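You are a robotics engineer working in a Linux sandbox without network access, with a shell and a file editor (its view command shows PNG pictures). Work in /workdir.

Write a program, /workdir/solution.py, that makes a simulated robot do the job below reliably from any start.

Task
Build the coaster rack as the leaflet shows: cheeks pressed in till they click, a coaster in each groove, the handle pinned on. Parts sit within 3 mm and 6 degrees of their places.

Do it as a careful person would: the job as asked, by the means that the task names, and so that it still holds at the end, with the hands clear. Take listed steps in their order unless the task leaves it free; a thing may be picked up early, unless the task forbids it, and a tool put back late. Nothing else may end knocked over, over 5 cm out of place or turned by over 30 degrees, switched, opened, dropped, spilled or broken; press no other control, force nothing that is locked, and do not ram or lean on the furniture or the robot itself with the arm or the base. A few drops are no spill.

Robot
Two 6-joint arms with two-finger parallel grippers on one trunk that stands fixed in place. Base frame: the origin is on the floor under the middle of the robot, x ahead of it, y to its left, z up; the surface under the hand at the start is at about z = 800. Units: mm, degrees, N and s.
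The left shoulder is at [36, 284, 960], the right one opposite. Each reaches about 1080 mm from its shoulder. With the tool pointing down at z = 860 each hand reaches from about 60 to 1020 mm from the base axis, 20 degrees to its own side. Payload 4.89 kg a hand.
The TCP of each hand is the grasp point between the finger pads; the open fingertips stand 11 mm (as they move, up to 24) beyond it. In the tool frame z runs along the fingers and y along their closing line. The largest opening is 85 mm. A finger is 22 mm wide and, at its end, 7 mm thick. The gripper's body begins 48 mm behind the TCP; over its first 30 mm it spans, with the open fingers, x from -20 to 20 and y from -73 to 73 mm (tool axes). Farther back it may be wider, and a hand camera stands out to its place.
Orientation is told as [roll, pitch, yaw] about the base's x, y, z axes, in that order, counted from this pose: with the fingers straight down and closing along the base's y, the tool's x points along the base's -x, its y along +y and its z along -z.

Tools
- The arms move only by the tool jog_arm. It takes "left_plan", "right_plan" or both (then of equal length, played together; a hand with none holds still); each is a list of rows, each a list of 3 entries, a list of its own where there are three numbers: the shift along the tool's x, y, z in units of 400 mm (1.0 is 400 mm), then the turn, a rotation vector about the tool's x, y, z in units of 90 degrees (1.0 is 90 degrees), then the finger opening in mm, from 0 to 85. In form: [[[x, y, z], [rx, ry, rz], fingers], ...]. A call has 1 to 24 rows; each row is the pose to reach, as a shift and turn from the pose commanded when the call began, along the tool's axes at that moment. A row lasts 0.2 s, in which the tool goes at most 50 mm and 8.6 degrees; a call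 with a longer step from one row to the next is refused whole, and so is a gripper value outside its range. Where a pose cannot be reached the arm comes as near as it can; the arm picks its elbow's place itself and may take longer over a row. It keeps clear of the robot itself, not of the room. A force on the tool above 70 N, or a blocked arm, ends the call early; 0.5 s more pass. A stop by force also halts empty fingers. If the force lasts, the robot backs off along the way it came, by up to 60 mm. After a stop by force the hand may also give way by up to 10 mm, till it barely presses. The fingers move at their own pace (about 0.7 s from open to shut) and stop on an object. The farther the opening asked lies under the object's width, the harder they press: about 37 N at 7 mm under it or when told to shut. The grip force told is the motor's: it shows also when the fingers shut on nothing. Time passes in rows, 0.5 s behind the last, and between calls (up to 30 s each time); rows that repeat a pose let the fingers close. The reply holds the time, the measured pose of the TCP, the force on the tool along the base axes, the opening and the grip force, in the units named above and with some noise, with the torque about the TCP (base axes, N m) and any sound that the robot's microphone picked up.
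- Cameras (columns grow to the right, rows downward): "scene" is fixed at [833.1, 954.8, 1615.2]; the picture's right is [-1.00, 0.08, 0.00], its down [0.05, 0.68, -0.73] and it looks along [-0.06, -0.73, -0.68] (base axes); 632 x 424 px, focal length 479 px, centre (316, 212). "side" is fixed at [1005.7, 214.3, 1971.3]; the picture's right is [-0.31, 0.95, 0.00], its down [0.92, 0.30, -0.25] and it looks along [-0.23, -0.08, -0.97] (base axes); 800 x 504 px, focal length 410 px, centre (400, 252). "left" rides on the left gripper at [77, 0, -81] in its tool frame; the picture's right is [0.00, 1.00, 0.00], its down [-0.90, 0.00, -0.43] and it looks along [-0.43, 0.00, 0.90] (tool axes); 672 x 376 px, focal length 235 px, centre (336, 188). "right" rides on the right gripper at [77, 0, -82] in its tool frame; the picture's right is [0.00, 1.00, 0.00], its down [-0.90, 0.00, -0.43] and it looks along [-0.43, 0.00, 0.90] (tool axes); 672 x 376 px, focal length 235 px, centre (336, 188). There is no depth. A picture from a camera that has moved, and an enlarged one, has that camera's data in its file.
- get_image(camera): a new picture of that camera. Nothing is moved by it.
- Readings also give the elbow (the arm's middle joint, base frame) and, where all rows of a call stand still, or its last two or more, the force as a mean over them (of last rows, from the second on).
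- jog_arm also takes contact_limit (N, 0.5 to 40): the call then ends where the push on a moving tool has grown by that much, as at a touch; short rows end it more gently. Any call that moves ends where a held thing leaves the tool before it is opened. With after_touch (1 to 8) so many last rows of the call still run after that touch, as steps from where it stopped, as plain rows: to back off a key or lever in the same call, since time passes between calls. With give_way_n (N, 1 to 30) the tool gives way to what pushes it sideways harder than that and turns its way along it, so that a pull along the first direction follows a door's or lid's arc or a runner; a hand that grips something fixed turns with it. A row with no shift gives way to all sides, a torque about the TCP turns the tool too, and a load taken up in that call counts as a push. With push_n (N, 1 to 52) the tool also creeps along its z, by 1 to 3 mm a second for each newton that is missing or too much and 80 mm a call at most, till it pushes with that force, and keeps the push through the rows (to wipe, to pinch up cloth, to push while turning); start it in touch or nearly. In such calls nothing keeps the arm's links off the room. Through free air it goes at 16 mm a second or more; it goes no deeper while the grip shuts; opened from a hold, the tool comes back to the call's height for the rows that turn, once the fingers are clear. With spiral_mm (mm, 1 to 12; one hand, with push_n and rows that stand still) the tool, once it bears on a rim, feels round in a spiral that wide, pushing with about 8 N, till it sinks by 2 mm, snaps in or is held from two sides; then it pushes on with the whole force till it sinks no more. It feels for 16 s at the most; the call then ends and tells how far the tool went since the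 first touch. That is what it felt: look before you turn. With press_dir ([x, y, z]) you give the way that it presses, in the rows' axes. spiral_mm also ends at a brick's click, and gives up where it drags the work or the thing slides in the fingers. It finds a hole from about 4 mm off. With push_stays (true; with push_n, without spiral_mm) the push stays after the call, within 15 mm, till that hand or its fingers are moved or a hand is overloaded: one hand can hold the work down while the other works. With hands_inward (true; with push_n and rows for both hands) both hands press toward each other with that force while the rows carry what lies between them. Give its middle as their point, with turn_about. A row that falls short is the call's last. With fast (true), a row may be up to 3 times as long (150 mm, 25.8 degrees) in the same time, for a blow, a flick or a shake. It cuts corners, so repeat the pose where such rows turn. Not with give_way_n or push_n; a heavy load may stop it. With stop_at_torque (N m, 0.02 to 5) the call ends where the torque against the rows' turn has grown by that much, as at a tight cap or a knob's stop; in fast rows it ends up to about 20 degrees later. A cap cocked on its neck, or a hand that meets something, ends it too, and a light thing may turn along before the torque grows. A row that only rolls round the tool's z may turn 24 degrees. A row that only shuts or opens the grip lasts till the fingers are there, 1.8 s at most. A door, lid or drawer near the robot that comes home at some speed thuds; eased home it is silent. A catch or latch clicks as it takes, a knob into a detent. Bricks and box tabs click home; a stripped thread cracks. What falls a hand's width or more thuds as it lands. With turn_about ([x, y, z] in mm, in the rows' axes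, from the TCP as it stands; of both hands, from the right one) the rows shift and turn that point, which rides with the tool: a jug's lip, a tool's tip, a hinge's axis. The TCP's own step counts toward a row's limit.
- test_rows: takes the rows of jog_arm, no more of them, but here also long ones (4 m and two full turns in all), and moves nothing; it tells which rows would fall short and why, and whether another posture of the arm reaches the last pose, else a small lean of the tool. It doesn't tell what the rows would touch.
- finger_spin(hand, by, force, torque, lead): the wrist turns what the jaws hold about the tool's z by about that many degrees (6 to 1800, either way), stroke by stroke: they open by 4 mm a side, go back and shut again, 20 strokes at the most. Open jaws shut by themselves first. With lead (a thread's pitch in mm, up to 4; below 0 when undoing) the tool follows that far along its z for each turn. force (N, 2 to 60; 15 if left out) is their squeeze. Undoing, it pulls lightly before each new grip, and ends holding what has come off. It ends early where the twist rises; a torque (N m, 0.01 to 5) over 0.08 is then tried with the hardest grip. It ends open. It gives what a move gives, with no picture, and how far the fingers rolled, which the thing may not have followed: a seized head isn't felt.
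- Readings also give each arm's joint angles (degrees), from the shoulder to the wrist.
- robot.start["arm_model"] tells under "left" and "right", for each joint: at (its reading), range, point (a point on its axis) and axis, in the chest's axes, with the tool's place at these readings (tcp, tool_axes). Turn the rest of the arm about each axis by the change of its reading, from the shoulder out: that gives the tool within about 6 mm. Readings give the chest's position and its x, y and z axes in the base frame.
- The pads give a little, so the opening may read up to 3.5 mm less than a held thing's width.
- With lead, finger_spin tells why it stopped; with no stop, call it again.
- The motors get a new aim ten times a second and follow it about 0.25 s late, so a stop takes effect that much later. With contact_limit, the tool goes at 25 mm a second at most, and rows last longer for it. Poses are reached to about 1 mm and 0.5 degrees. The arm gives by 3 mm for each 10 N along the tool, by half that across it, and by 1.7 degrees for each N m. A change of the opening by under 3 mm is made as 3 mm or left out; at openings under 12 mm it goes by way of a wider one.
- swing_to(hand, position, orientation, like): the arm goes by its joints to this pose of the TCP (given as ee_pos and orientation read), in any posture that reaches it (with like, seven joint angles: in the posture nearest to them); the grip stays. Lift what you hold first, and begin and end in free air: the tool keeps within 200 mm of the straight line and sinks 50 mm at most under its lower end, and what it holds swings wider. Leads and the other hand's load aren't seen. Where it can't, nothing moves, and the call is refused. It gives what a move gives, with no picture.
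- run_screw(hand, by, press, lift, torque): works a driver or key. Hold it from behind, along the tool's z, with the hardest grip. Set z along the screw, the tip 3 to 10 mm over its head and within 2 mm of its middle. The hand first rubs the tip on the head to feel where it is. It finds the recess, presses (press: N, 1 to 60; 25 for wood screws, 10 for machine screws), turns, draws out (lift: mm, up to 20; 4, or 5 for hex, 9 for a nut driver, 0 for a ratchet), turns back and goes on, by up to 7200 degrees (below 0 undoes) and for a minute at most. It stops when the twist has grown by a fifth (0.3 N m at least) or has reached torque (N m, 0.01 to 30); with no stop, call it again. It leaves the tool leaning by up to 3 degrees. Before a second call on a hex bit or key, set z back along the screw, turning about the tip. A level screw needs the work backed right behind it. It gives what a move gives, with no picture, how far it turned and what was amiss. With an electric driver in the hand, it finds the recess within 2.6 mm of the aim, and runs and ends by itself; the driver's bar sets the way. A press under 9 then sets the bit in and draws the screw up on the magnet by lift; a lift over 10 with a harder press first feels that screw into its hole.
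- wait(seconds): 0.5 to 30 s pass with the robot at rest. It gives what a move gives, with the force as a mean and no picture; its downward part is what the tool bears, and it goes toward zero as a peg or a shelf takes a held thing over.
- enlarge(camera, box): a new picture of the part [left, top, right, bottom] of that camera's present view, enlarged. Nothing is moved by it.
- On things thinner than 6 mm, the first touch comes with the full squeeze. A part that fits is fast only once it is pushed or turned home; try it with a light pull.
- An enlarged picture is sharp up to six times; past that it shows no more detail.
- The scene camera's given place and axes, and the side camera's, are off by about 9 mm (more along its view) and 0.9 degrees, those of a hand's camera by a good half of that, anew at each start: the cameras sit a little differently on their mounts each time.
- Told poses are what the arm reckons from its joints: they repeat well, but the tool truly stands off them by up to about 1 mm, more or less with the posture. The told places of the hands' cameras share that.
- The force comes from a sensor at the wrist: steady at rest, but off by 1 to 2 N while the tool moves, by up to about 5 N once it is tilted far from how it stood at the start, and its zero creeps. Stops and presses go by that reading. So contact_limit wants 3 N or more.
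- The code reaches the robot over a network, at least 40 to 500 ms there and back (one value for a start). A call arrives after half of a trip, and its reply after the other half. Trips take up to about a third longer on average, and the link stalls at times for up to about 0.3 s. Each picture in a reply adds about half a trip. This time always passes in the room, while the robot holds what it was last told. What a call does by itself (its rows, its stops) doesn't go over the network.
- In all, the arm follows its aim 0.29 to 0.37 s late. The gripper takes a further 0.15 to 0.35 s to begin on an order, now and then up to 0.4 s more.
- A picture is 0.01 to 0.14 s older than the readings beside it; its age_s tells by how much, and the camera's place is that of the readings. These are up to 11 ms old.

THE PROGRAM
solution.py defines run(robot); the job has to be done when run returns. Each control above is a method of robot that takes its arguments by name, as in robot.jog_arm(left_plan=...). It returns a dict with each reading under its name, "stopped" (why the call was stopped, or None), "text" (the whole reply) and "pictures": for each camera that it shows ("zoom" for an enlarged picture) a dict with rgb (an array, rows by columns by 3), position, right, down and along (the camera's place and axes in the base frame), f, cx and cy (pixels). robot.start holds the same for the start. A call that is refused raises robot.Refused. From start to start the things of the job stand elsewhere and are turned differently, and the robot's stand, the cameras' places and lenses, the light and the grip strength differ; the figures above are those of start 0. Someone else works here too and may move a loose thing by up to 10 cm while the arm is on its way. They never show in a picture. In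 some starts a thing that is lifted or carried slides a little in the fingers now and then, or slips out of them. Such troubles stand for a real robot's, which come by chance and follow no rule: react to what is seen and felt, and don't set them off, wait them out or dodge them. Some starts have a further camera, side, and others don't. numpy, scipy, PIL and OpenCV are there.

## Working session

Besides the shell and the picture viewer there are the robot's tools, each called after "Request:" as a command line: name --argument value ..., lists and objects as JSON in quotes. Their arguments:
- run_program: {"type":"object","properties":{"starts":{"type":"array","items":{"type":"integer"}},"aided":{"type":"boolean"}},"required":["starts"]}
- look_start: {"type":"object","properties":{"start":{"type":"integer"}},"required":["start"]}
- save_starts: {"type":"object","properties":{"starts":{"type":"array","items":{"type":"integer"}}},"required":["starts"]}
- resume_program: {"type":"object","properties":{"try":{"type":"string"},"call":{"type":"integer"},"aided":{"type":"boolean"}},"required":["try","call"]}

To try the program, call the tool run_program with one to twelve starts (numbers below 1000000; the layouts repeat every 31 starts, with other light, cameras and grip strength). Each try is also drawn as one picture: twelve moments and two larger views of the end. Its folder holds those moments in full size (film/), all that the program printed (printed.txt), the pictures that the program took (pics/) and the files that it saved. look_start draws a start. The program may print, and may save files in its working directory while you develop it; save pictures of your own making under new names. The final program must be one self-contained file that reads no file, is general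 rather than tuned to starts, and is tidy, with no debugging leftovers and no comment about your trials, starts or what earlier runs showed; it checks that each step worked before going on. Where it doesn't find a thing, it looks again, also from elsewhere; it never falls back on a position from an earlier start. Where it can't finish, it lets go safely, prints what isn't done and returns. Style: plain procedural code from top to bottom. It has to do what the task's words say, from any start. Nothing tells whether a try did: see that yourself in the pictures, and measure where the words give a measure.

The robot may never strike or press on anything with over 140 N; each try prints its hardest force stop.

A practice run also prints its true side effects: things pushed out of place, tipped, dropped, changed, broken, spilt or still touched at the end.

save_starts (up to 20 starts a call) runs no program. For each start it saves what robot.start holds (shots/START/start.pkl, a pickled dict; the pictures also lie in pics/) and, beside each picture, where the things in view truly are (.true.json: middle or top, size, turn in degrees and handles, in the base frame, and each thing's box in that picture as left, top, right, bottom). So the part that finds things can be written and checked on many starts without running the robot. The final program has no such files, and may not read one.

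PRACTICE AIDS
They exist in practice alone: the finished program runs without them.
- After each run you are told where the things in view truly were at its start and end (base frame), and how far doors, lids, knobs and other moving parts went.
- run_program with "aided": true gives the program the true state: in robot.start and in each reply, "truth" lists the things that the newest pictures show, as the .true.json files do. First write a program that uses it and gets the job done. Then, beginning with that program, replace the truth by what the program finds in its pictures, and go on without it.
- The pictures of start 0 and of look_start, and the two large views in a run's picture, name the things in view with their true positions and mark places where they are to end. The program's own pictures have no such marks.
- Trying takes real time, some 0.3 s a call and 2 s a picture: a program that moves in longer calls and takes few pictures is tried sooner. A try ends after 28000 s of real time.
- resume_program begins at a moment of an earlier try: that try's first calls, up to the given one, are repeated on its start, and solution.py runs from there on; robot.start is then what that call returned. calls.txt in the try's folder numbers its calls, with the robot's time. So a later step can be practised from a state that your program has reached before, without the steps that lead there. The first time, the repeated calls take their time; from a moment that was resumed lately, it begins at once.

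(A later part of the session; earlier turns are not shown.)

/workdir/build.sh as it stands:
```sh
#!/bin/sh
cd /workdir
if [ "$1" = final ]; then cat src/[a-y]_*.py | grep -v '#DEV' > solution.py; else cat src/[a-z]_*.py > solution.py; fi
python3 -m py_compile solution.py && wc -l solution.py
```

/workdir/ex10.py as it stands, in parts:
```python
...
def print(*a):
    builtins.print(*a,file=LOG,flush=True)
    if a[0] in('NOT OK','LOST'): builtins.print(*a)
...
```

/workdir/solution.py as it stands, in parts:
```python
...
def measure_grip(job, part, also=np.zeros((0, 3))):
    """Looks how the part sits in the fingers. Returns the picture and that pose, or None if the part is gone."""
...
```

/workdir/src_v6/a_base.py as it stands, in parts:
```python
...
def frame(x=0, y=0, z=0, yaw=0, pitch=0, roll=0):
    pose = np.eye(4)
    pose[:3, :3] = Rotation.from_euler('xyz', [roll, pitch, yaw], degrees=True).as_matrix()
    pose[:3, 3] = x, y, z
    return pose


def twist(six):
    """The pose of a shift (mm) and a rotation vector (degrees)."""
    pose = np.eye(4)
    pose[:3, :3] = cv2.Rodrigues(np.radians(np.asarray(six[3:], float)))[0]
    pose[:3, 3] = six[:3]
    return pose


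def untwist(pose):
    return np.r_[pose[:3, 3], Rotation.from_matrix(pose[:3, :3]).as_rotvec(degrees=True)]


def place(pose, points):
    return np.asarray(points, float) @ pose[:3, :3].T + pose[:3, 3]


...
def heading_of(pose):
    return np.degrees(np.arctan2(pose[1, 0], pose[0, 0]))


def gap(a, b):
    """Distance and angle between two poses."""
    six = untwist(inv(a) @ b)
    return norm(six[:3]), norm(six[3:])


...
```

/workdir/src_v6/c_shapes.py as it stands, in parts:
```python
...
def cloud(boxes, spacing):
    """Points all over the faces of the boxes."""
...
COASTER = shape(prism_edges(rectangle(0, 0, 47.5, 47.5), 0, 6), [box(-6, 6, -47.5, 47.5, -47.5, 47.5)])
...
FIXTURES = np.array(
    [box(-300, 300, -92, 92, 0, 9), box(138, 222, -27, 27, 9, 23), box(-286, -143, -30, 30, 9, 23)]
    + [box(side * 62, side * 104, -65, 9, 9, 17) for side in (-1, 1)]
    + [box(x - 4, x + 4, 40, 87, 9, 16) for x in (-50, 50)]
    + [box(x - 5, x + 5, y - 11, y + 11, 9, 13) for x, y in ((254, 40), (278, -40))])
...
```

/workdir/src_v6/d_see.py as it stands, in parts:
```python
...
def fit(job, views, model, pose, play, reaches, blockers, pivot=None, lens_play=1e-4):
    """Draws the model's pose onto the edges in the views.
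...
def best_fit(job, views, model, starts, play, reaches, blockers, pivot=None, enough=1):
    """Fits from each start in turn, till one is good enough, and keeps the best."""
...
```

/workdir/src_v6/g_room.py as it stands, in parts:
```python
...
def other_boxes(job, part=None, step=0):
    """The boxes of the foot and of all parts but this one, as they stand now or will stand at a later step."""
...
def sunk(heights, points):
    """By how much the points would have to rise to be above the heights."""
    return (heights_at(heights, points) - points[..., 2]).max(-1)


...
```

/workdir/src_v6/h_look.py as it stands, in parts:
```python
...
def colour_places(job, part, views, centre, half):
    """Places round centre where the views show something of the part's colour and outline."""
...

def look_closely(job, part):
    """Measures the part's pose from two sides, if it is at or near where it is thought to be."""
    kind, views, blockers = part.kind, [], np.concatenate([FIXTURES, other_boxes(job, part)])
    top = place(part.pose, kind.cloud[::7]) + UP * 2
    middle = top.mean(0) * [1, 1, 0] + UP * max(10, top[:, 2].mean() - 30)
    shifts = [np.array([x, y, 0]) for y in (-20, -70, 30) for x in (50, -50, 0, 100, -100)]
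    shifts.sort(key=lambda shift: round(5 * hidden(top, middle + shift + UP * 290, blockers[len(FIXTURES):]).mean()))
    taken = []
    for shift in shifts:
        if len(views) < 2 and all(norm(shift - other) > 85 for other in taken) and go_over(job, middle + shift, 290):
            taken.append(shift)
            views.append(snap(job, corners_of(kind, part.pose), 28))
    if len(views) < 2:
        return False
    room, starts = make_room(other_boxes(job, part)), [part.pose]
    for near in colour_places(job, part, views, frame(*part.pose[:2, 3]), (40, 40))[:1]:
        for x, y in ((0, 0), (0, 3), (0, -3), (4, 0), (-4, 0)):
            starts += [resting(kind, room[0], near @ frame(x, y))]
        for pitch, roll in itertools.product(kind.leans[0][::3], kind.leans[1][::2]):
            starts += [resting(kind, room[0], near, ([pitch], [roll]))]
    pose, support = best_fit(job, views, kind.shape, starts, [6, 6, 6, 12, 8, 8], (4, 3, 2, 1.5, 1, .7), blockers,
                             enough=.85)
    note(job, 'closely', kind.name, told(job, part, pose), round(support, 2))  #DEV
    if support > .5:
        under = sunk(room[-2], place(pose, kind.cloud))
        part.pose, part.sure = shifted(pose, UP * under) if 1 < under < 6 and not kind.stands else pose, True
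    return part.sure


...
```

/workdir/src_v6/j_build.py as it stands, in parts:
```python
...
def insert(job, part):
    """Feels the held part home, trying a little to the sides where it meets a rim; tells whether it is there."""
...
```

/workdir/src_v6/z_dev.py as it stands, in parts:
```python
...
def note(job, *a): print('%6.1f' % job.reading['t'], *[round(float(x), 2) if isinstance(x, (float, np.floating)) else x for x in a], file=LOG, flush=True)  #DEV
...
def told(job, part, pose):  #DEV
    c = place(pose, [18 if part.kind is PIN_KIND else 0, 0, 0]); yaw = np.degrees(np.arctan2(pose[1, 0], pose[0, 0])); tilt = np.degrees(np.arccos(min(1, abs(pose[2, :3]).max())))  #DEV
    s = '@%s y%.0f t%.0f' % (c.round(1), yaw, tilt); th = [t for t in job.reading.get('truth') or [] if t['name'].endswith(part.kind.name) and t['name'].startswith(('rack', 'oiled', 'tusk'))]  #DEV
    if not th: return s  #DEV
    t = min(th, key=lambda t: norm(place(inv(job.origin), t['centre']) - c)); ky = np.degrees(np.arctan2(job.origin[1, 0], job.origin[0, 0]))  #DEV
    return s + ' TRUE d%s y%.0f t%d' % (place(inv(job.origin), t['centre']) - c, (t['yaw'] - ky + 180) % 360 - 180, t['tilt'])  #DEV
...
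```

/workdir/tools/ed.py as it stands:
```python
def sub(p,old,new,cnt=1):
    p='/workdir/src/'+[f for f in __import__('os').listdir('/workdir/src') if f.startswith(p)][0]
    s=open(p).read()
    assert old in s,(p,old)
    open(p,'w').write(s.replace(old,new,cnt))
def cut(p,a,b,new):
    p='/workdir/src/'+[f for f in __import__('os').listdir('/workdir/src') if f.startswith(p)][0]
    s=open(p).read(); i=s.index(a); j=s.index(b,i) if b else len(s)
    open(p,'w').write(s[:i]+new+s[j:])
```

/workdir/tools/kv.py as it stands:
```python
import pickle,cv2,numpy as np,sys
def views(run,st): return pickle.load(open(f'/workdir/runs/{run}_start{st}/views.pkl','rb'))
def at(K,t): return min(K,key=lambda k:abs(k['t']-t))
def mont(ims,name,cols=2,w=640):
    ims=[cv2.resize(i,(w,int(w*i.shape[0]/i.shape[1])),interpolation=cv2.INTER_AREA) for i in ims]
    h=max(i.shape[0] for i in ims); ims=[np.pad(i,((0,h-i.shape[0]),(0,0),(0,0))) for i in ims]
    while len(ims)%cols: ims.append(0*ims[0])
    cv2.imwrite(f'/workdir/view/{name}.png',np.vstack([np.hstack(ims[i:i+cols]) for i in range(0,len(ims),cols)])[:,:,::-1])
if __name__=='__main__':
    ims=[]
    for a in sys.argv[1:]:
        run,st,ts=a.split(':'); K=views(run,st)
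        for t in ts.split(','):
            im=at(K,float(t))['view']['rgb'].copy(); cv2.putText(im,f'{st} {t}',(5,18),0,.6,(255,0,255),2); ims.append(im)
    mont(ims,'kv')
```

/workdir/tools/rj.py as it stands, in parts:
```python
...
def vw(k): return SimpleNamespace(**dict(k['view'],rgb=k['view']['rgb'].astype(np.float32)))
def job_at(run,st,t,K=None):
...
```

Request:
run_program --starts '[1268]' --aided true

```text
start 1268: the program ran to its end; ended at 835 s after 428 calls; force stops 0; side effects: none; picture: runs/049_start1268/film.png
truly, at the start (base frame, mm): oiled coaster middle [911.0, 141.0, 859.0], turned -135.0 degrees; oiled coaster middle [886.0, 115.0, 859.0], turned -135.0 degrees; oiled coaster middle [861.0, 90.0, 859.0], turned -135.0 degrees; oiled coaster middle [835.0, 65.0, 859.0], turned -135.0 degrees; tusk pin middle [547.0, -200.0, 816.0], turned -44.0 degrees; tusk pin middle [516.0, -309.0, 807.0], turned -53.0 degrees; rack handle middle [761.0, -127.0, 822.0], turned 42.0 degrees; rack cheek middle [611.0, -160.0, 884.0], turned -135.0 degrees; rack cheek middle [577.0, -194.0, 884.0], turned -135.0 degrees; clamp pad middle [667.0, -361.0, 830.0], slid to -0.0 (shut 0.0, open 30.0); rack foot middle [701.0, -30.0, 819.0], turned -135.0 degrees; clear acrylic offcut middle [417.0, -493.0, 755.0], turned -153.0 degrees; rack kit board middle [721.0, -49.0, 811.0], turned -135.0 degrees; short grey plastic strip middle [461.0, -557.0, 808.0], turned -135.0 degrees; black suction head middle [642.0, -564.0, 885.0], turned -135.0 degrees
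truly, at the end (base frame, mm): oiled coaster middle [712.0, -19.0, 864.0], turned -134.0 degrees; oiled coaster middle [690.0, -41.0, 864.0], turned -135.0 degrees; oiled coaster middle [732.0, 2.0, 864.0], turned -135.0 degrees; oiled coaster middle [669.0, -62.0, 864.0], turned -135.0 degrees; tusk pin middle [641.0, -90.0, 945.0], turned -135.0 degrees; tusk pin middle [760.0, 30.0, 945.0], turned 45.0 degrees; rack handle middle [701.0, -31.0, 935.0], turned 45.0 degrees; rack cheek middle [757.0, 26.0, 890.0], turned -135.0 degrees; rack cheek middle [645.0, -86.0, 890.0], turned -135.0 degrees; rack foot middle [701.0, -30.0, 819.0], turned -135.0 degrees; rack kit board middle [721.0, -49.0, 811.0], turned -135.0 degrees; pine blank middle [968.0, -123.0, 834.0], turned -133.0 degrees; pine blank middle [968.0, -123.0, 822.0], turned -133.0 degrees; press platen middle [819.0, -385.0, 946.0], slid to -0.0 (shut 0.0, open 70.0); pine blank middle [968.0, -123.0, 810.0], turned -135.0 degrees; blue parts box middle [1008.0, -81.0, 822.0], turned -135.0 degrees
truly, parts that move: clamp pad slides from 0 (shut) to 30 (open) mm: -0 at the start, -0 to -0 on the way, -0 at the end; press platen slides from 0 (shut) to 70 (open) mm: -0 at the start, -0 to -0 on the way, -0 at the end; fittings drawer slides from 0 (shut) to 340 (open) mm: 0 at the start, 0 to 0 on the way, 0 at the end; transfer pusher slides from 0 (shut) to 122 (open) mm: -0 at the start, -0 to -0 on the way, -0 at the end; packing drawer slides from 0 (shut) to 340 (open) mm: 0 at the start, 0 to 0 on the way, 0 at the end
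```

```bash
cd /workdir; awk '$1>340 && $1<480' runs/049_start1268/log.txt | cut -c1-220; tail -1 runs/049_start1268/log.txt; sed -n 190,206p runs/048_start1268/calls.txt | tr '\n' ';'; echo; sed -n 190,206p runs/049_start1268/calls.txt | tr '\n' ';'
```

```text
 346.9 stop stopped in row 10 : the force on the tool changed by as muc [1.0, -1.3, 0.8]
 346.9 fed coaster (0, 0) short -0.1 [ 0.3 -0.2 -0.   0.1 -0.3  0.1] [1.0, -1.3, 0.8]
 346.9 rack [ 0.4 -0.1  0.3] 0.86
 346.9 placed coaster [ 0.2 -0.6  0.3  0.3 -0.   0. ] 0.84 @[-44.8 -28.6  64.8] y0 t0 TRUE d[-0.9  0.1  0.2] y0 t0
 352.0 rack [ 0.4 -0.4  0.4] 0.87
 352.0 placed coaster [ 0.3 -0.7 -0.2 -0.1 -0.  -0.1] 0.88 @[-44.7 -28.7  64.3] y-0 t0 TRUE d[-1.   0.2 -0.4] y0 t0
 352.0 plan coaster (6.1, array([  -0. ,   -0. ,   38.5, -127.3,  127.3,    0. ]), 20, 15.0)
 357.8 hover coaster [-0.5  0.1  0.3  0.  -0.  -0.1] 0.93 @[-233.5    0.1   59.8] y-0 t0 TRUE d[-1.   0.2 -0.9] y0 t0
 365.7 took coaster 12.0 35.8 [ 0.3  0.1  0.4 -0.   0.1 -0.2]
 365.7 way coaster [[-233, 0, 81], [-173, -28, 81], [-117, -28, 150], [-61, -28, 220], [-5, -28, 102], [15, -28, 86]]
 379.1 grip coaster [-0.2 -0.1  3.5 -0.1  1.3  0. ] 0.66 @[-145.1  -28.9   93.7] y-0 t1 TRUE d[-1.   0.3 -7.8] y0 t0
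 379.1 slid? [-0.  -0.  11.2 -0.1 -0.3 -0.1] 0.89 @[-145.1  -28.6   86.1] y-0 t0 TRUE d[-1.  -0.1 -0.1] y0 t0
 379.1 SNAG True [1.4 0.2 0.  0. ] [-145.   -27.9   86.6]
 382.5 way coaster [[-151, -28, 81], [-93, -28, 220], [-37, -28, 170], [7, -28, 87], [15, -28, 86]]
 385.7 grip coaster [-0.6 -0.1  0.3 -0.   0.1 -0. ] 0.88 @[-137.4  -28.    86.4] y0 t0 TRUE d[-1.   0.  -0.5] y0 t0
 389.9 grip coaster [-0.   0.1  0.4  0.   0.1 -0. ] 0.86 @[-121.   -28.7  106.2] y0 t0 TRUE d[-1.7  0.8 -0.2] y0 t0
 405.9 grip coaster [ 0.1 -0.1  0.2  0.   0.1 -0. ] 0.84 @[-17.5 -28.3 107.4] y0 t0 TRUE d[-1.4 -0.2 -0.4] y0 t0
 408.5 grip coaster [-0.2 -0.1  0.7  0.   0.1 -0. ] 0.84 @[-11.3 -28.1  93.3] y-0 t0 TRUE d[-1.9 -0.4 -0.4] y0 t0
 411.1 grip coaster [-0.1  0.1  0.7  0.   0.1 -0.1] 0.86 @[  2.8 -28.3  86.1] y0 t0 TRUE d[-1.8 -0.2 -0.2] y0 t0
 415.6 grip coaster [-0.3  0.3  0.7 -0.   0.1 -0. ] 0.86 @[ 14.3 -28.1  86.6] y0 t0 TRUE d[-1.3  0.3  0.4] y0 t0
 415.6 grip coaster [-0.3  0.3  0.7 -0.   0.1 -0. ] 0.85 @[ 14.2 -28.1  86.6] y0 t0 TRUE d[-1.3  0.3  0.4] y0 t0
 415.6 rack [0.5 0.1 0. ] 0.82
 423.6 stop stopped in row 10 : the force on the tool changed by as muc [1.2, -0.6, 1.2]
 423.6 fed coaster (0, 0) short -0.3 [ 0.2 -0.2  0.3 -0.1 -0.2 -0.1] [1.2, -0.6, 1.2]
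 423.6 rack [0.6 0.1 0.1] 0.8
 423.6 placed coaster [ 0.3 -0.2  0.1  0.2  0.1  0.1] 0.84 @[ 15.3 -28.2  64.6] y0 t0 TRUE d[-0.9  0.4  0.3] y0 t0
 428.5 rack [ 0.7 -0.1  0.1] 0.84
 428.5 placed coaster [ 0.3 -0.2 -0.2 -0.   0.1  0.1] 0.92 @[ 15.3 -28.2  64.3] y0 t0 TRUE d[-0.9  0.4 -0.4] y0 t0
 428.5 plan coaster (13.2, array([  -0. ,  -47.9,   40.9, -112.2,  112.2,   26.9]), 20, -15.0)
 434.9 hover coaster [-0.6  0.2  0.3  0.1  0.1  0. ] 0.93 @[-269.6    0.2   59.8] y0 t0 TRUE d[-1.  -0.7 -0.9] y0 t0
 443.1 took coaster 12.0 35.5 [ 0.1  0.1 -0.8 -0.1  0.2  0. ]
 443.1 way coaster [[-269, 1, 81], [-211, 56, 81], [-155, 92, 67], [-111, 92, 85], [-55, 92, 86], [-15, 68, 86], [-15, 12, 86], [-15, -28, 86]]
 446.9 grip coaster [ 0.1  0.2  0.1 -0.2  0.   0. ] 0.87 @[-254.7   11.5   81.3] y0 t0 TRUE d[-1.8 -0.7 -0.4] y0 t0
 449.8 grip coaster [-0.1 -0.  -0.2 -0.4  0.  -0. ] 0.87 @[-239.    27.3   81.2] y0 t0 TRUE d[-1.2 -0.2 -1.2] y0 t0
 458.3 grip coaster [-0.1  0.1 -0.4 -0.1  0.   0.1] 0.87 @[-174.7   91.    81. ] y-0 t0 TRUE d[-2.  -0.2 -1. ] y0 t0
 468.4 grip coaster [-0.   0.  -0.1 -0.   0.1  0.1] 0.87 @[-119.1   91.2   79.9] y-0 t0 TRUE d[-1.7  0.4 -1. ] y0 t0
 472.8 grip coaster [-0.2  0.2 -0.6 -0.4  0.1 -0.1] 0.88 @[-87.3  91.   86.3] y0 t0 TRUE d[-1.7 -0.  -1.3] y0 t0
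 477.8 grip coaster [ 0.3  0.1 -0.2  0.   0.1  0.1] 0.87 @[-54.8  91.1  86. ] y-0 t0 TRUE d[-1.6 -0.1 -1. ] y0 t0
 832.9 VERDICT ok [0.2, 0.2, 1.0, 0.7, 0.7, 0.6, 1.0, 0.9, 0.5]
190 353.0 s jog_arm;191 356.5 s jog_arm;192 356.9 s enlarge;193 360.1 s jog_arm;194 362.4 s jog_arm;195 364.3 s jog_arm;196 366.2 s jog_arm;197 367.9 s jog_arm;198 369.8 s jog_arm;199 370.3 s enlarge;200 372.8 s jog_arm;201 374.8 s jog_arm;202 376.8 s jog_arm;203 378.8 s jog_arm;204 380.4 s jog_arm;205 382.7 s jog_arm;206 383.1 s enlarge;
190 352.0 s jog_arm;191 352.4 s enlarge;192 354.3 s jog_arm;193 357.8 s jog_arm;194 358.2 s enlarge;195 361.5 s jog_arm;196 363.8 s jog_arm;197 365.7 s jog_arm;198 367.5 s jog_arm;199 369.6 s jog_arm;200 371.6 s jog_arm;201 373.4 s jog_arm;202 375.3 s jog_arm;203 377.1 s jog_arm;204 379.1 s jog_arm;205 379.4 s enlarge;206 382.5 s jog_arm;
```

```bash
cd /workdir; cat > /tmp/body.py <<'E'
        part=job.parts[4]; job.held=part; part.sure=False; job.opening['left']=0
        measure_grip(job, part)
E
python3 tools/resume.py 049 1268 379.2 /tmp/body.py; tail -22 solution.py | cut -c1-160
```

```text
1652 solution.py
    note(job, 'VERDICT', 'ok' if max(out) < 3 and job.catches == 2 else 'BAD', out)  #DEV

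def run(robot):
    import zlib,base64
    k,start=pickle.loads(zlib.decompress(base64.b64decode('eJzt2Xl8nGWdAPC09KRdKJcCokYuC9uG9KAHlM4sXZvSAwqlB1IIaTI52jSTJhN6QNkAlh4MyDEVqIAgXYEFFcH1gyLMAIoolysuo
    job=begin(SimpleNamespace(start=start)); job.robot=robot; job.origin,job.lens=k['origin'],k['lens']
    job.reading=robot.wait(seconds=.5); job.aim={side: measured(job, side) for side in job.opening}; job.grip=k['grip']
    job.opening['left']=round(job.reading['left_gripper_width']) if k['held'] is None else 0
    for p,pose,done in zip(job.parts,k['poses'],k['done']):
        p.pose,p.done,p.sure=pose,done,done or p.kind.stands
        if done: p.goal=min(p.goals,key=lambda g:gap(g,pose)[0])
    job.held=None if k['held'] is None else job.parts[k['held']]; job.catches=sum(k['done'][:2])
    try:
        part=job.parts[4]; job.held=part; part.sure=False; job.opening['left']=0
        measure_grip(job, part)

        for part in job.parts:
            if not part.done: fit_part(job,part); secure_cheeks(job)
        look_over(job, COASTER_KIND); look_over(job, PIN_KIND); secure_cheeks(job)
    except Stuck as e: print(e)
    finally: verdict(job); dump(job)
    jog(job, [lifted(job.aim['left'], 230)])
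```

Request:
resume_program --try "048_start1268" --call 204 --aided true

```text
start 1268: the program ran to its end; ended at 460 s after 42 calls; force stops 0; side effects: none; picture: runs/050_start1268/film.png
truly, at the start (base frame, mm): oiled coaster middle [911.0, 141.0, 859.0], turned -135.0 degrees; oiled coaster middle [886.0, 115.0, 859.0], turned -135.0 degrees; oiled coaster middle [861.0, 90.0, 859.0], turned -135.0 degrees; oiled coaster middle [835.0, 65.0, 859.0], turned -135.0 degrees; tusk pin middle [547.0, -200.0, 816.0], turned -44.0 degrees; tusk pin middle [516.0, -309.0, 807.0], turned -53.0 degrees; rack handle middle [761.0, -127.0, 822.0], turned 42.0 degrees; rack cheek middle [611.0, -160.0, 884.0], turned -135.0 degrees; rack cheek middle [577.0, -194.0, 884.0], turned -135.0 degrees; clamp pad middle [667.0, -361.0, 830.0], slid to -0.0 (shut 0.0, open 30.0); rack foot middle [701.0, -30.0, 819.0], turned -135.0 degrees; clear acrylic offcut middle [417.0, -493.0, 755.0], turned -153.0 degrees; rack kit board middle [721.0, -49.0, 811.0], turned -135.0 degrees; short grey plastic strip middle [461.0, -557.0, 808.0], turned -135.0 degrees; black suction head middle [642.0, -564.0, 885.0], turned -135.0 degrees
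truly, at the end (base frame, mm): oiled coaster middle [911.0, 141.0, 859.0], turned -135.0 degrees; oiled coaster middle [833.0, 99.0, 859.0], turned -135.0 degrees; oiled coaster middle [732.0, 2.0, 864.0], turned -135.0 degrees; oiled coaster middle [669.0, -62.0, 864.0], turned -135.0 degrees; tusk pin middle [546.0, -200.0, 816.0], turned -44.0 degrees; tusk pin middle [516.0, -309.0, 807.0], turned -53.0 degrees; rack handle middle [761.0, -127.0, 822.0], turned 42.0 degrees; rack cheek middle [757.0, 26.0, 890.0], turned -135.0 degrees; rack cheek middle [645.0, -86.0, 890.0], turned -135.0 degrees; rack foot middle [701.0, -30.0, 819.0], turned -135.0 degrees; rack kit board middle [721.0, -49.0, 811.0], turned -135.0 degrees; pine blank middle [968.0, -123.0, 834.0], turned -133.0 degrees; pine blank middle [968.0, -123.0, 822.0], turned -133.0 degrees; press platen middle [819.0, -385.0, 946.0], slid to -0.0 (shut 0.0, open 70.0); pine blank middle [968.0, -123.0, 810.0], turned -135.0 degrees; blue parts box middle [1008.0, -81.0, 822.0], turned -135.0 degrees
truly, parts that move: clamp pad slides from 0 (shut) to 30 (open) mm: -0 at the start, -0 to -0 on the way, -0 at the end; press platen slides from 0 (shut) to 70 (open) mm: -0 at the start, -0 to -0 on the way, -0 at the end; fittings drawer slides from 0 (shut) to 340 (open) mm: 0 at the start, 0 to 0 on the way, 0 at the end; transfer pusher slides from 0 (shut) to 122 (open) mm: -0 at the start, -0 to -0 on the way, -0 at the end
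a coaster was not found
```

```bash
cd /workdir; cut -c1-220 runs/050_start1268/log.txt; sed -n 1,40p src/b_arm.py | head -5; grep -n "def jog" -A60 src/b_arm.py | head -120
```

```text
 381.8 LOST coaster @[-188.6  -27.1  161.9] y-0 t0 TRUE d[   2.9    1.3 -103. ] y0 t17
 387.5 colours coaster [(array([-177.,  -23.,   -6.]), 0.7), (array([-177.,    9.,  -12.]), 0.39)]
 387.5 closely coaster @[-178.2  -25.4   75. ] y-2 t6 TRUE d[ -7.5  -0.5 -16.1] y0 t17 0.31
 401.5 colours coaster [(array([-172.,  -21.,  180.]), 0.52), (array([-66., -43.,  42.]), 0.3)]
 410.2 colours coaster [(array([-178.,  -23.,  174.]), 0.55), (array([-180.,  -53.,  138.]), 0.3)]
 410.2 closely coaster @[-173.5  -21.8   69.8] y179 t7 TRUE d[-12.2  -4.1 -10.9] y0 t17 0.37
 417.8 colours coaster [(array([-62., -41.,  30.]), 0.3), (array([-34., -27.,  18.]), 0.27)]
 417.8 closely coaster @[-61.1 -43.2 207.5] y27 t4 TRUE d[  15.4   14.7 -143.6] y0 t0 0.35
 439.0 colours coaster [(array([ 66., -13.,  36.]), 0.31), (array([-180.,  -25.,  174.]), 0.31)]
 445.9 colours coaster [(array([ 54., -31., 132.]), 0.3), (array([ 26., -19., 144.]), 0.16)]
 445.9 closely coaster @[ 56.5 -35.3 207.6] y136 t3 TRUE d[ -12.4    7.6 -143.6] y0 t0 0.3
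 453.3 colours coaster [(array([-176.,  -23.,   -6.]), 0.64), (array([-188.,  -51.,  150.]), 0.34)]
 453.3 closely coaster @[-180.4  -25.3   60.9] y174 t4 TRUE d[-5.4 -0.5 -2. ] y0 t17 0.33
 457.6 VERDICT BAD [0.2, 0.2, 1.0, 29.6, 30.3, 0.6, 160.6, 340.1, 194.9]


# ---------------------------------------------------------------- the arms

STRIDE = np.array([20, 12, 0, 15, 20, 20, 90])
65:def jog(job, way, opening=None, step=35, hold=2, free=False, side=None, **options):
66-    """Moves the tool through the poses of way; tells whether it got to the end.
67-
68-    Rows count from the commanded pose, so that pose is kept in job.aim. With
69-    free, the way ends in free air and the aim is drawn toward the reading.
70-    """
71-    side = side or job.side
72-    if opening is not None:
73-        job.opening[side] = opening
74-    poses = [job.aim[side]]
75-    for pose in way:
76-        poses += between(poses[-1], pose, step)
77-    poses = poses[1:] + poses[-1:] * hold
78-    while poses:
79-        start = job.aim[side]
80-        count = min(len(poses), 24 if len(poses) <= 24 else 21)
81-        while gap(start, poses[count - 1])[1] > 150:
82-            count -= 1
83-        batch, poses = poses[:count], poses[count:]
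84-        job.reading = job.robot.jog_arm(**{side + '_plan': rows_to(start, batch, job.opening[side])}, **options)
85-        listen(job, job.reading)
86-        now = measured(job, side)
87-        note(job, 'stop', str(job.reading['stopped'])[:70].replace('the force on the tool changed by as much as was asked', 'touch').replace('(left hand)', ''), job.reading[side + '_wrist_force']) if job.reading['stopped'] else 0  #DEV
88-        note(job, 'short', [v for k, v in job.reading.items() if 'out of reach' in k], job.reading['left_joint angles']) if any('out of reach' in key for key in job.reading) else 0  #DEV
89-        if 'left the tool' in (job.reading['stopped'] or ''):
90-            job.aim[side] = now
91-            return False
92-        if job.reading['stopped']:
93-            line = [fine for a, b in zip([start] + batch, batch) for fine in [a] + between(a, b, .25)]
94-            job.aim[side] = min(line, key=lambda pose: norm(pose[:3, 3] - now[:3, 3]))
95-            return False
96-        if any('out of reach' in key for key in job.reading):
97-            job.aim[side] = now
98-            return False
99-        job.aim[side] = batch[-1]
100-    if free:
101-        error = untwist(inv(job.aim[side]) @ now)
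102-        share = 1 if norm(error[:3]) > 1.3 or norm(error[3:]) > .7 else .4
103-        job.aim[side] = job.aim[side] @ twist(share * error)
104-    return True
105-
106-
107-def set_fingers(job, opening):
108-    jog(job, [job.aim[job.side]], opening, hold=1)
109-    return job.reading[job.side + '_gripper_width']
110-
111-
112-def swing(job, start, end):
113-    """The poses that the tool passes when its joints go evenly from start to end, with their angles; or None."""
114-    first, last = solve_joints(job, start, 5), solve_joints(job, end, 3)
115-    if first is None or last is None:
116-        return None
117-    count = int(max(abs(last - first).max() / 8, gap(start, end)[0] / 30)) + 1
118-    angles = np.linspace(first, last, count + 1)[1:]
119-    return [arm_chain(job, joints)[0] for joints in angles[:-1]] + [end], angles
120-
121-
122-def lifted(pose, height):
123-    return shifted(pose, UP * max(0, height - pose[2, 3]))
124-
125-
```

```bash
cd /workdir; ls runs/020_start10 runs/022_start16 runs/022_start10; cat tools/kv.py; cat > /tmp/t1.py <<'E'
exec(open('/workdir/tools/rj.py').read())
import time
K=views('050',1268)
print([round(k['t'],1) for k in K])
job=job_at('050',1268,387.5,K); part=job.parts[4]
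vs=[vw(k) for k in K[:2]]
blockers=np.concatenate([FIXTURES,other_boxes(job,part)])
for pitch in (17,-17):
    p,s=fit(job,vs,COASTER,frame(-185.7,-25.9,59,0,pitch),[6,6,6,12,8,8],(4,3,2,1.5,1,.7),blockers); print(untwist(p),s)
    if s>.6: T=p
rng=np.random.default_rng(0)
for reaches in ((4,3,2,1.5,1,.7),(5,5,4,3,2,1.5,1,.7),(10,7,5,4,3,2,1.5,1,.7)):
  for sc in (1,2,3):
    ok=0;t0=time.time()
    for i in range(30):
        st=T@twist(rng.uniform(-1,1,6)*sc*np.array([3,3,3,2,4,2]))
        p,s=fit(job,vs,COASTER,st,[6,6,6,12,8,8],reaches,blockers); ok+=gap(p,T)[0]<1.5 and s>.6
    print(reaches,sc,ok,(time.time()-t0)/30)
E
python3 /tmp/t1.py
```

```text
runs/020_start10:
calls.txt
film
film.png
log.txt
pics
printed.txt
solution.py
views.pkl

runs/022_start10:
calls.txt
film
film.png
log.txt
pics
printed.txt
solution.py
start.pkl
views.pkl

runs/022_start16:
calls.txt
film
film.png
log.txt
pics
printed.txt
solution.py
start.pkl
views.pkl
import pickle,cv2,numpy as np,sys
def views(run,st): return pickle.load(open(f'/workdir/runs/{run}_start{st}/views.pkl','rb'))
def at(K,t): return min(K,key=lambda k:abs(k['t']-t))
def mont(ims,name,cols=2,w=640):
    ims=[cv2.resize(i,(w,int(w*i.shape[0]/i.shape[1])),interpolation=cv2.INTER_AREA) for i in ims]
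    h=max(i.shape[0] for i in ims); ims=[np.pad(i,((0,h-i.shape[0]),(0,0),(0,0))) for i in ims]
    while len(ims)%cols: ims.append(0*ims[0])
    cv2.imwrite(f'/workdir/view/{name}.png',np.vstack([np.hstack(ims[i:i+cols]) for i in range(0,len(ims),cols)])[:,:,::-1])
if __name__=='__main__':
    ims=[]
    for a in sys.argv[1:]:
        run,st,ts=a.split(':'); K=views(run,st)
        for t in ts.split(','):
            im=at(K,float(t))['view']['rgb'].copy(); cv2.putText(im,f'{st} {t}',(5,18),0,.6,(255,0,255),2); ims.append(im)
    mont(ims,'kv')
[384.4, 387.5, 390.8, 394.8, 398.2, 401.5, 407.1, 410.2, 414.7, 417.8, 423.6, 427.3, 431.2, 434.4, 439.0, 442.8, 445.9, 450.1, 453.3]Traceback (most recent call last):
  File "/tmp/t1.py", line 5, in <module>
    job=job_at('050',1268,387.5,K); part=job.parts[4]
  File "<string>", line 15, in job_at
  File "<string>", line 1588, in begin
KeyError: 'left'
```

```bash
cd /workdir; cp runs/049_start1268/start.pkl runs/050_start1268/start.pkl; python3 /tmp/t1.py; awk '$1>480' runs/022_start16/log.txt | cut -c1-170 | head -20;  awk '$1>75' runs/020_start10/log.txt | cut -c1-170 | head
```

```text
[384.4, 387.5, 390.8, 394.8, 398.2, 401.5, 407.1, 410.2, 414.7, 417.8, 423.6, 427.3, 431.2, 434.4, 439.0, 442.8, 445.9, 450.1, 453.3]
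[-184.8  -25.8   58.3   -0.1   17.1   -0.2] 0.820427279636662
[-183.6  -26.2   62.5    5.   -15.6   -1.2] 0.14873872655526021
(4, 3, 2, 1.5, 1, 0.7) 1 30 0.027473076184590658
(4, 3, 2, 1.5, 1, 0.7) 2 14 0.026290345191955566
(4, 3, 2, 1.5, 1, 0.7) 3 10 0.026487088203430174
(5, 5, 4, 3, 2, 1.5, 1, 0.7) 1 30 0.04042805035909017
(5, 5, 4, 3, 2, 1.5, 1, 0.7) 2 20 0.03932943344116211
(5, 5, 4, 3, 2, 1.5, 1, 0.7) 3 18 0.039966313044230144
(10, 7, 5, 4, 3, 2, 1.5, 1, 0.7) 1 29 0.055196380615234374
(10, 7, 5, 4, 3, 2, 1.5, 1, 0.7) 2 25 0.053525447845458984
(10, 7, 5, 4, 3, 2, 1.5, 1, 0.7) 3 18 0.05431022644042969
 480.1 rack [ 1.   0.7 -0.3] 0.76
 480.1 placed coaster [-0.  -0.  -0.2 -0.   0.2  0.3] 0.83 @[ 15.  -28.   64.3] y0 t0 TRUE d[ 0.6 -0.7  0.4] y-0 t0
 480.1 plan coaster (13.2, array([  -0. ,  -47.9,   40.9, -112.2,  112.2,   26.9]), 20, -15.0)
 485.6 hover coaster [ 0.   0.5 -0.1  0.1  0.2 -0.1] 0.85 @[-269.     0.5   59.4] y-0 t0 TRUE d[ 0.3 -2.3  0.4] y-0 t0
 492.7 took coaster 12.0 27.3 [-0.2  0.1 -0.1 -0.2 -0.2 -0.2]
 492.7 way coaster [[-269, 0, 81], [-207, 24, 81], [-151, 68, 93], [-95, 84, 93], [-39, 84, 93], [-15, 40, 93], [-15, -16, 87], [-15, -28, 86]]
 496.0 stop stopped in row 4 : the force on the tool changed by as much [2.2, 1.4, -1.5]
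 496.0 SNAG False [ 0.7 -1.4  0.2  0.3] [-260.4    0.    80.6]
 497.8 grip coaster [ 0.  -0.5  1.9 -1.  -1.   0.2] 0.61 @[-267.5    0.8   80. ] y0 t1 TRUE d[ -1.1 -11.1 -19.2] y-0 t1
 497.8 slid? [11.4 -0.1 22.9 -1.2 -1.1 -0. ] 0.88 @[-268.2    0.2   56.1] y0 t1 TRUE d[ -0.4 -10.5   4.6] y-0 t1
 497.8 spot coaster 10.01 [-120.   -65.    56.5    0.     0.     0. ]
 497.8 way coaster [[-269, 1, 81], [-208, -53, 80], [-152, -53, 80], [-120, -65, 66]]
 504.3 SNAG True [0.9 0.2 0.7 0. ] [-256.   -13.    81.1]
 506.4 grip coaster [-0.   0.1  1.8  0.1 -0.9 -0.2] 0.78 @[-266.    -1.2   79.6] y1 t2 TRUE d[ -0.5 -12.7   5.2] y-0 t1
 506.4 slid? [ 2.8  0.4 -2.3  0.1  2.6  0.3] 0.82 @[-266.3   -8.7   79.6] y0 t2 TRUE d[-0.2 -5.2  5.2] y-0 t1
 506.4 spot coaster 9.95 [-120.   -65.    56.5    0.     0.     0. ]
 506.4 way coaster [[-267, -2, 81], [-208, -53, 80], [-152, -53, 80], [-120, -65, 66]]
 513.7 stop stopped in row 4 : the held thing left the tool; the comman [0.6, 1.6, -1.0]
 513.7 SNAG False [ -0.1   0.5  -0.4 -13.3] [-236.3  -33.6   81. ]
 513.7 LOST coaster @[-236.3  -33.6   81. ] y1 t2 TRUE d[ -8.3 -33.4 -17.3] y-0 t11
  80.3 stop stopped in row 11 : the force on the tool changed by as muc [-0.3, 2.2, 3.9]
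  80.3 LOST cheek @[-24.7 -28.1 112.8] y-0 t0 TRUE d[ 33.2  -1.2 -26.5] y0 t33
  88.6 colours cheek [(array([ -3.,  -2., -96.]), 0.51), (array([-19., -34.,  12.]), 0.31)]
  88.6 closely cheek @[-25.4 -27.3  95.1] y1 t3 TRUE d[33.8 -1.9 -7.8] y0 t33 0.37
 103.8 colours cheek [(array([ -52.,  -29., -150.]), 0.55), (array([ -4., -25.,   6.]), 0.53)]
 112.4 colours cheek [(array([-12.,  -5.,  96.]), 0.41), (array([-22., -39., 180.]), 0.29)]
 112.4 closely cheek @[-15.1  -8.8 105.3] y95 t2 TRUE d[ 23.5 -20.4 -18. ] y0 t33 0.27
 119.8 colours cheek [(array([   0.,   -5., -102.]), 0.56), (array([-22., -31.,  18.]), 0.35)]
 119.8 closely cheek @[ -4.7 -23.9 103. ] y3 t1 TRUE d[ 13.1  -5.3 -15.6] y0 t33 0.25
 142.3 colours cheek [(array([ -6., -13., 138.]), 0.57), (array([-314.,  151., -102.]), 0.49)]
```

```bash
cd /workdir; cat > /tmp/t2.py <<'E'
exec(open('/workdir/tools/rj.py').read())
import time
def leaning(kind, near, heading):
    half = -kind.cloud[:, 2].min()
    return [frame(*near[:2, 3], 0, yaw) @ frame(x, y, floor + half * np.cos(np.radians(pitch)), 0, pitch)
            for pitch in (0, 16, -16, 32, -32) for yaw in (heading, heading_of(near))
            for x in (0, -11, 11) for y in (0, -10, 10) for floor in (13, 25)]
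for run,st,ts,step,prev in (('050',1268,(384.4,387.5),4,(-188.6,-27)),('050',1268,(407.1,410.2),4,(-172,-21)),('050',1268,(450.1,453.3),4,(-180,-25)),('050',1268,(414.7,417.8),4,(-66,-43)),('050',1268,(442.8,445.9),4,(66,-13)),('020',10,(88.6,),0,(-24.7,-28))):
    K=views(run,st); i=[k['t'] for k in K].index(at(K,ts[-1])['t'])
    try: job=job_at(run,st,ts[-1],K)
    except Exception as e:
        print('old',repr(e)); job=job_at('050',1268,384.4); job.origin,job.lens=K[i]['origin'],K[i]['lens']
        for p,pose in zip(job.parts,K[i]['poses']): p.pose=pose
    part=job.parts[step]; vs=[vw(k) for k in K[i-1:i+1]]
    blockers=np.concatenate([FIXTURES,other_boxes(job,part)])
    for near in colour_places(job,part,vs,frame(*prev),(40,40))[:1]:
        t0=time.time()
        res=[fit(job,vs,part.kind.shape,s,[8,8,8,12,12,8],(8,6,5,4,3,2,1.5,1,.7),blockers) for s in leaning(part.kind,near,0)]
        print(run,ts,round(time.time()-t0,1),[(j,untwist(p),round(s,2)) for j,(p,s) in sorted(enumerate(res),key=lambda r:-r[1][1])[:3]], sum(s>.65 for p,s in res), [j for j,(p,s) in enumerate(res) if s>.7][:1])
E
python3 /tmp/t2.py
```

```text
    colours coaster [(array([-177.,  -23.,   -6.]), 0.69), (array([-177.,    9.,  168.]), 0.4)]
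050 (384.4, 387.5) 10.0 [(37, array([-184.8,  -25.8,   58.3,   -0.1,   17.1,   -0.2]), 0.82), (61, array([-184.8,  -25.8,   58.4,   -0.1,   17.1,   -0.2]), 0.82), (55, array([-184.8,  -25.8,   58.3,   -0.1,   17.1,   -0.2]), 0.82)] 22 [2]
    colours coaster [(array([-178.,  -23.,  174.]), 0.55), (array([-180.,  -53.,  138.]), 0.3)]
050 (407.1, 410.2) 9.9 [(42, array([-184.9,  -25.5,   58.6,    0.1,   17.2,   -0. ]), 0.85), (46, array([-184.9,  -25.5,   58.6,    0.1,   17.2,   -0. ]), 0.85), (106, array([-184.8,  -25.5,   58.6,   26.9,   -0.2,  177.9]), 0.85)] 19 [36]
    colours coaster [(array([-176.,  -23.,   -6.]), 0.64), (array([-188.,  -51.,  150.]), 0.34)]
050 (450.1, 453.3) 9.8 [(64, array([-184.8,  -25.7,   58.4,   -0. ,   17.2,   -0. ]), 0.82), (58, array([-184.8,  -25.7,   58.4,   -0. ,   17.2,   -0. ]), 0.82), (54, array([-184.8,  -25.7,   58.4,   -0. ,   17.2,   -0. ]), 0.82)] 23 [2]
    colours coaster [(array([-62., -41.,  30.]), 0.3), (array([-34., -27.,  18.]), 0.27)]
050 (414.7, 417.8) 7.4 [(13, array([-44.2, -21.1,  61.1,   4.5,   1. ,   0.9]), 0.7), (17, array([-44.1, -20.7,  60.8,   4.6,   1. ,   1. ]), 0.7), (52, array([-55.7, -22.4,  64.1,   3.5,  15.2,   1.4]), 0.56)] 2 [13]
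    colours coaster [(array([ 54., -31., 132.]), 0.3), (array([ 26., -19., 144.]), 0.16)]
050 (442.8, 445.9) 7.1 [(10, array([ 45.7, -28. ,  63.5,  -0.3,   0.1,   0.3]), 0.72), (7, array([ 46. , -28.3,  64.7,  -0.5,  -0. ,   0.2]), 0.71), (1, array([ 45.9, -28.3,  63.7,  -0.6,  -0.1,   0.2]), 0.7)] 6 [7]
    colours cheek [(array([ -3.,  -2., -96.]), 0.52), (array([-19., -34.,  12.]), 0.32)]
020 (88.6,) 15.5 [(57, array([-16.8,  12.5,  87.6,  14.6,  18.8, -88.4]), 0.44), (62, array([-16.8,  12.5,  87.5,  14.6,  18.8, -88.4]), 0.44), (135, array([-10.7,  11.3,  90.5,  19.4,  14.1, -89.5]), 0.44)] 0 []
```

```bash
cd /workdir; cat > /tmp/e.py <<'E'
import sys; sys.path.insert(0,'/workdir/tools')
from ed import *
sub('h_','''def look_closely(job, part):''','''def leaning(kind, near):
    """Poses round there of a part that stands on edge: upright or leaning, on top of something or down in a slot."""
    return [frame(*near[:2, 3], floor, heading_of(near)) @ frame(x, y, pitch=pitch) @ frame(z=-kind.cloud[:, 2].min())
            for x in (0, -11, 11, -22, 22) for y in (0, -10, 10) for pitch in (0, 16, -16, 32, -32)
            for floor in (13, 25)]


def look_closely(job, part):''')
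sub('h_','''    for near in colour_places(job, part, views, frame(*part.pose[:2, 3]), (40, 40))[:1]:
        for x, y''','''    nears = colour_places(job, part, views, frame(*part.pose[:2, 3]), (40, 40))[:1]
    for near in nears:
        for x, y''')
sub('h_','''    if support > .5:
        under = sunk(room[-2], place(pose, kind.cloud))
        part.pose''','''    if kind.stands and support < .65:
        starts = [pose] + leaning(kind, part.pose) + [start for near in nears for start in leaning(kind, near)]
        pose, support = best_fit(job, views, kind.shape, starts, [8, 8, 8, 12, 12, 8], (8, 6, 5, 4, 3, 2, 1.5, 1, .7),
                                 blockers, enough=.8)
        note(job, 'leaning?', kind.name, told(job, part, pose), round(support, 2))  #DEV
    under = sunk(room[-2], place(pose, kind.cloud))
    taken = any(other is not part and other.kind is kind and other.pose is not None and gap(other.pose, pose)[0] < 11
                for other in job.parts)
    if support > .5 and not (kind.stands and taken):
        part.pose''')
E
python3 /tmp/e.py; sed -n '/^def leaning/,/^def locate/p' src/h_look.py; cat tools/ed.py
```

```text
def leaning(kind, near):
    """Poses round there of a part that stands on edge: upright or leaning, on top of something or down in a slot."""
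    return [frame(*near[:2, 3], floor, heading_of(near)) @ frame(x, y, pitch=pitch) @ frame(z=-kind.cloud[:, 2].min())
            for x in (0, -11, 11, -22, 22) for y in (0, -10, 10) for pitch in (0, 16, -16, 32, -32)
            for floor in (13, 25)]


def look_closely(job, part):
    """Measures the part's pose from two sides, if it is at or near where it is thought to be."""
    kind, views, blockers = part.kind, [], np.concatenate([FIXTURES, other_boxes(job, part)])
    top = place(part.pose, kind.cloud[::7]) + UP * 2
    middle = top.mean(0) * [1, 1, 0] + UP * max(10, top[:, 2].mean() - 30)
    shifts = [np.array([x, y, 0]) for y in (-20, -70, 30) for x in (50, -50, 0, 100, -100)]
    shifts.sort(key=lambda shift: round(5 * hidden(top, middle + shift + UP * 290, blockers[len(FIXTURES):]).mean()))
    taken = []
    for shift in shifts:
        if len(views) < 2 and all(norm(shift - other) > 85 for other in taken) and go_over(job, middle + shift, 290):
            taken.append(shift)
            views.append(snap(job, corners_of(kind, part.pose), 28))
    if len(views) < 2:
        return False
    room, starts = make_room(other_boxes(job, part)), [part.pose]
    nears = colour_places(job, part, views, frame(*part.pose[:2, 3]), (40, 40))[:1]
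    for near in nears:
        for x, y in ((0, 0), (0, 3), (0, -3), (4, 0), (-4, 0)):
            starts += [resting(kind, room[0], near @ frame(x, y))]
        for pitch, roll in itertools.product(kind.leans[0][::3], kind.leans[1][::2]):
            starts += [resting(kind, room[0], near, ([pitch], [roll]))]
    pose, support = best_fit(job, views, kind.shape, starts, [6, 6, 6, 12, 8, 8], (4, 3, 2, 1.5, 1, .7), blockers,
                             enough=.85)
    note(job, 'closely', kind.name, told(job, part, pose), round(support, 2))  #DEV
    if kind.stands and support < .65:
        starts = [pose] + leaning(kind, part.pose) + [start for near in nears for start in leaning(kind, near)]
        pose, support = best_fit(job, views, kind.shape, starts, [8, 8, 8, 12, 12, 8], (8, 6, 5, 4, 3, 2, 1.5, 1, .7),
                                 blockers, enough=.8)
        note(job, 'leaning?', kind.name, told(job, part, pose), round(support, 2))  #DEV
    under = sunk(room[-2], place(pose, kind.cloud))
    taken = any(other is not part and other.kind is kind and other.pose is not None and gap(other.pose, pose)[0] < 11
                for other in job.parts)
    if support > .5 and not (kind.stands and taken):
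        part.pose, part.sure = shifted(pose, UP * under) if 1 < under < 6 and not kind.stands else pose, True
    return part.sure


def locate(job, part):
def sub(p,old,new,cnt=1):
    p='/workdir/src/'+[f for f in __import__('os').listdir('/workdir/src') if f.startswith(p)][0]
    s=open(p).read()
    assert old in s,(p,old)
    open(p,'w').write(s.replace(old,new,cnt))
def cut(p,a,b,new):
    p='/workdir/src/'+[f for f in __import__('os').listdir('/workdir/src') if f.startswith(p)][0]
    s=open(p).read(); i=s.index(a); j=s.index(b,i) if b else len(s)
    open(p,'w').write(s[:i]+new+s[j:])
```

```bash
cd /workdir; cat > /tmp/e.py <<'E'
import sys; sys.path.insert(0,'/workdir/tools')
from ed import *
cut('h_','''    if kind.stands and support < .65:''','''        part.pose, part.sure = shifted''','''    if kind.stands and support < .65:
        starts = [start for near in [part.pose] + nears for start in leaning(kind, near)]
        fallen, better = best_fit(job, views, kind.shape, starts, [8, 8, 8, 12, 12, 8], (8, 6, 5, 4, 3, 2, 1.5, 1, .7),
                                  blockers, enough=.8)
        note(job, 'leaning?', kind.name, told(job, part, fallen), round(better, 2))  #DEV
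        others = [other.pose for other in job.parts if other is not part and other.pose is not None]
        if better > .7 and all(gap(fallen, other)[0] > 15 for other in others):
            pose, support = fallen, better
    if support > .5:
        under = sunk(room[-2], place(pose, kind.cloud))
''')
E
python3 /tmp/e.py; python3 tools/resume.py 049 1268 379.2 /tmp/body.py; cat src/[a-y]_*.py | grep -v '#DEV' | awk 'length>120'
```

```text
1668 solution.py
```

Request:
resume_program --try "048_start1268" --call 204 --aided true

```text
start 1268: the program ran to its end; ended at 837 s after 216 calls; force stops 0; side effects: none; picture: runs/051_start1268/film.png
truly, at the start (base frame, mm): oiled coaster middle [911.0, 141.0, 859.0], turned -135.0 degrees; oiled coaster middle [886.0, 115.0, 859.0], turned -135.0 degrees; oiled coaster middle [861.0, 90.0, 859.0], turned -135.0 degrees; oiled coaster middle [835.0, 65.0, 859.0], turned -135.0 degrees; tusk pin middle [547.0, -200.0, 816.0], turned -44.0 degrees; tusk pin middle [516.0, -309.0, 807.0], turned -53.0 degrees; rack handle middle [761.0, -127.0, 822.0], turned 42.0 degrees; rack cheek middle [611.0, -160.0, 884.0], turned -135.0 degrees; rack cheek middle [577.0, -194.0, 884.0], turned -135.0 degrees; clamp pad middle [667.0, -361.0, 830.0], slid to -0.0 (shut 0.0, open 30.0); rack foot middle [701.0, -30.0, 819.0], turned -135.0 degrees; clear acrylic offcut middle [417.0, -493.0, 755.0], turned -153.0 degrees; rack kit board middle [721.0, -49.0, 811.0], turned -135.0 degrees; short grey plastic strip middle [461.0, -557.0, 808.0], turned -135.0 degrees; black suction head middle [642.0, -564.0, 885.0], turned -135.0 degrees
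truly, at the end (base frame, mm): oiled coaster middle [712.0, -20.0, 864.0], turned -135.0 degrees; oiled coaster middle [690.0, -41.0, 864.0], turned -135.0 degrees; oiled coaster middle [732.0, 2.0, 864.0], turned -135.0 degrees; oiled coaster middle [669.0, -62.0, 864.0], turned -135.0 degrees; tusk pin middle [640.0, -90.0, 945.0], turned -135.0 degrees; tusk pin middle [760.0, 29.0, 945.0], turned 45.0 degrees; rack handle middle [701.0, -30.0, 935.0], turned 45.0 degrees; rack cheek middle [757.0, 26.0, 890.0], turned -135.0 degrees; rack cheek middle [645.0, -86.0, 890.0], turned -135.0 degrees; rack foot middle [701.0, -30.0, 819.0], turned -135.0 degrees; rack kit board middle [721.0, -49.0, 811.0], turned -135.0 degrees; pine blank middle [968.0, -123.0, 834.0], turned -133.0 degrees; pine blank middle [968.0, -123.0, 822.0], turned -133.0 degrees; press platen middle [819.0, -385.0, 946.0], slid to -0.0 (shut 0.0, open 70.0); pine blank middle [968.0, -123.0, 810.0], turned -135.0 degrees; blue parts box middle [1008.0, -81.0, 822.0], turned -135.0 degrees
truly, parts that move: clamp pad slides from 0 (shut) to 30 (open) mm: -0 at the start, -0 to -0 on the way, -0 at the end; fittings drawer slides from 0 (shut) to 340 (open) mm: 0 at the start, 0 to 0 on the way, 0 at the end; press platen slides from 0 (shut) to 70 (open) mm: -0 at the start, -0 to -0 on the way, -0 at the end; transfer pusher slides from 0 (shut) to 122 (open) mm: -0 at the start, -0 to -0 on the way, -0 at the end; packing drawer slides from 0 (shut) to 340 (open) mm: 0 at the start, 0 to 0 on the way, 0 at the end
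```

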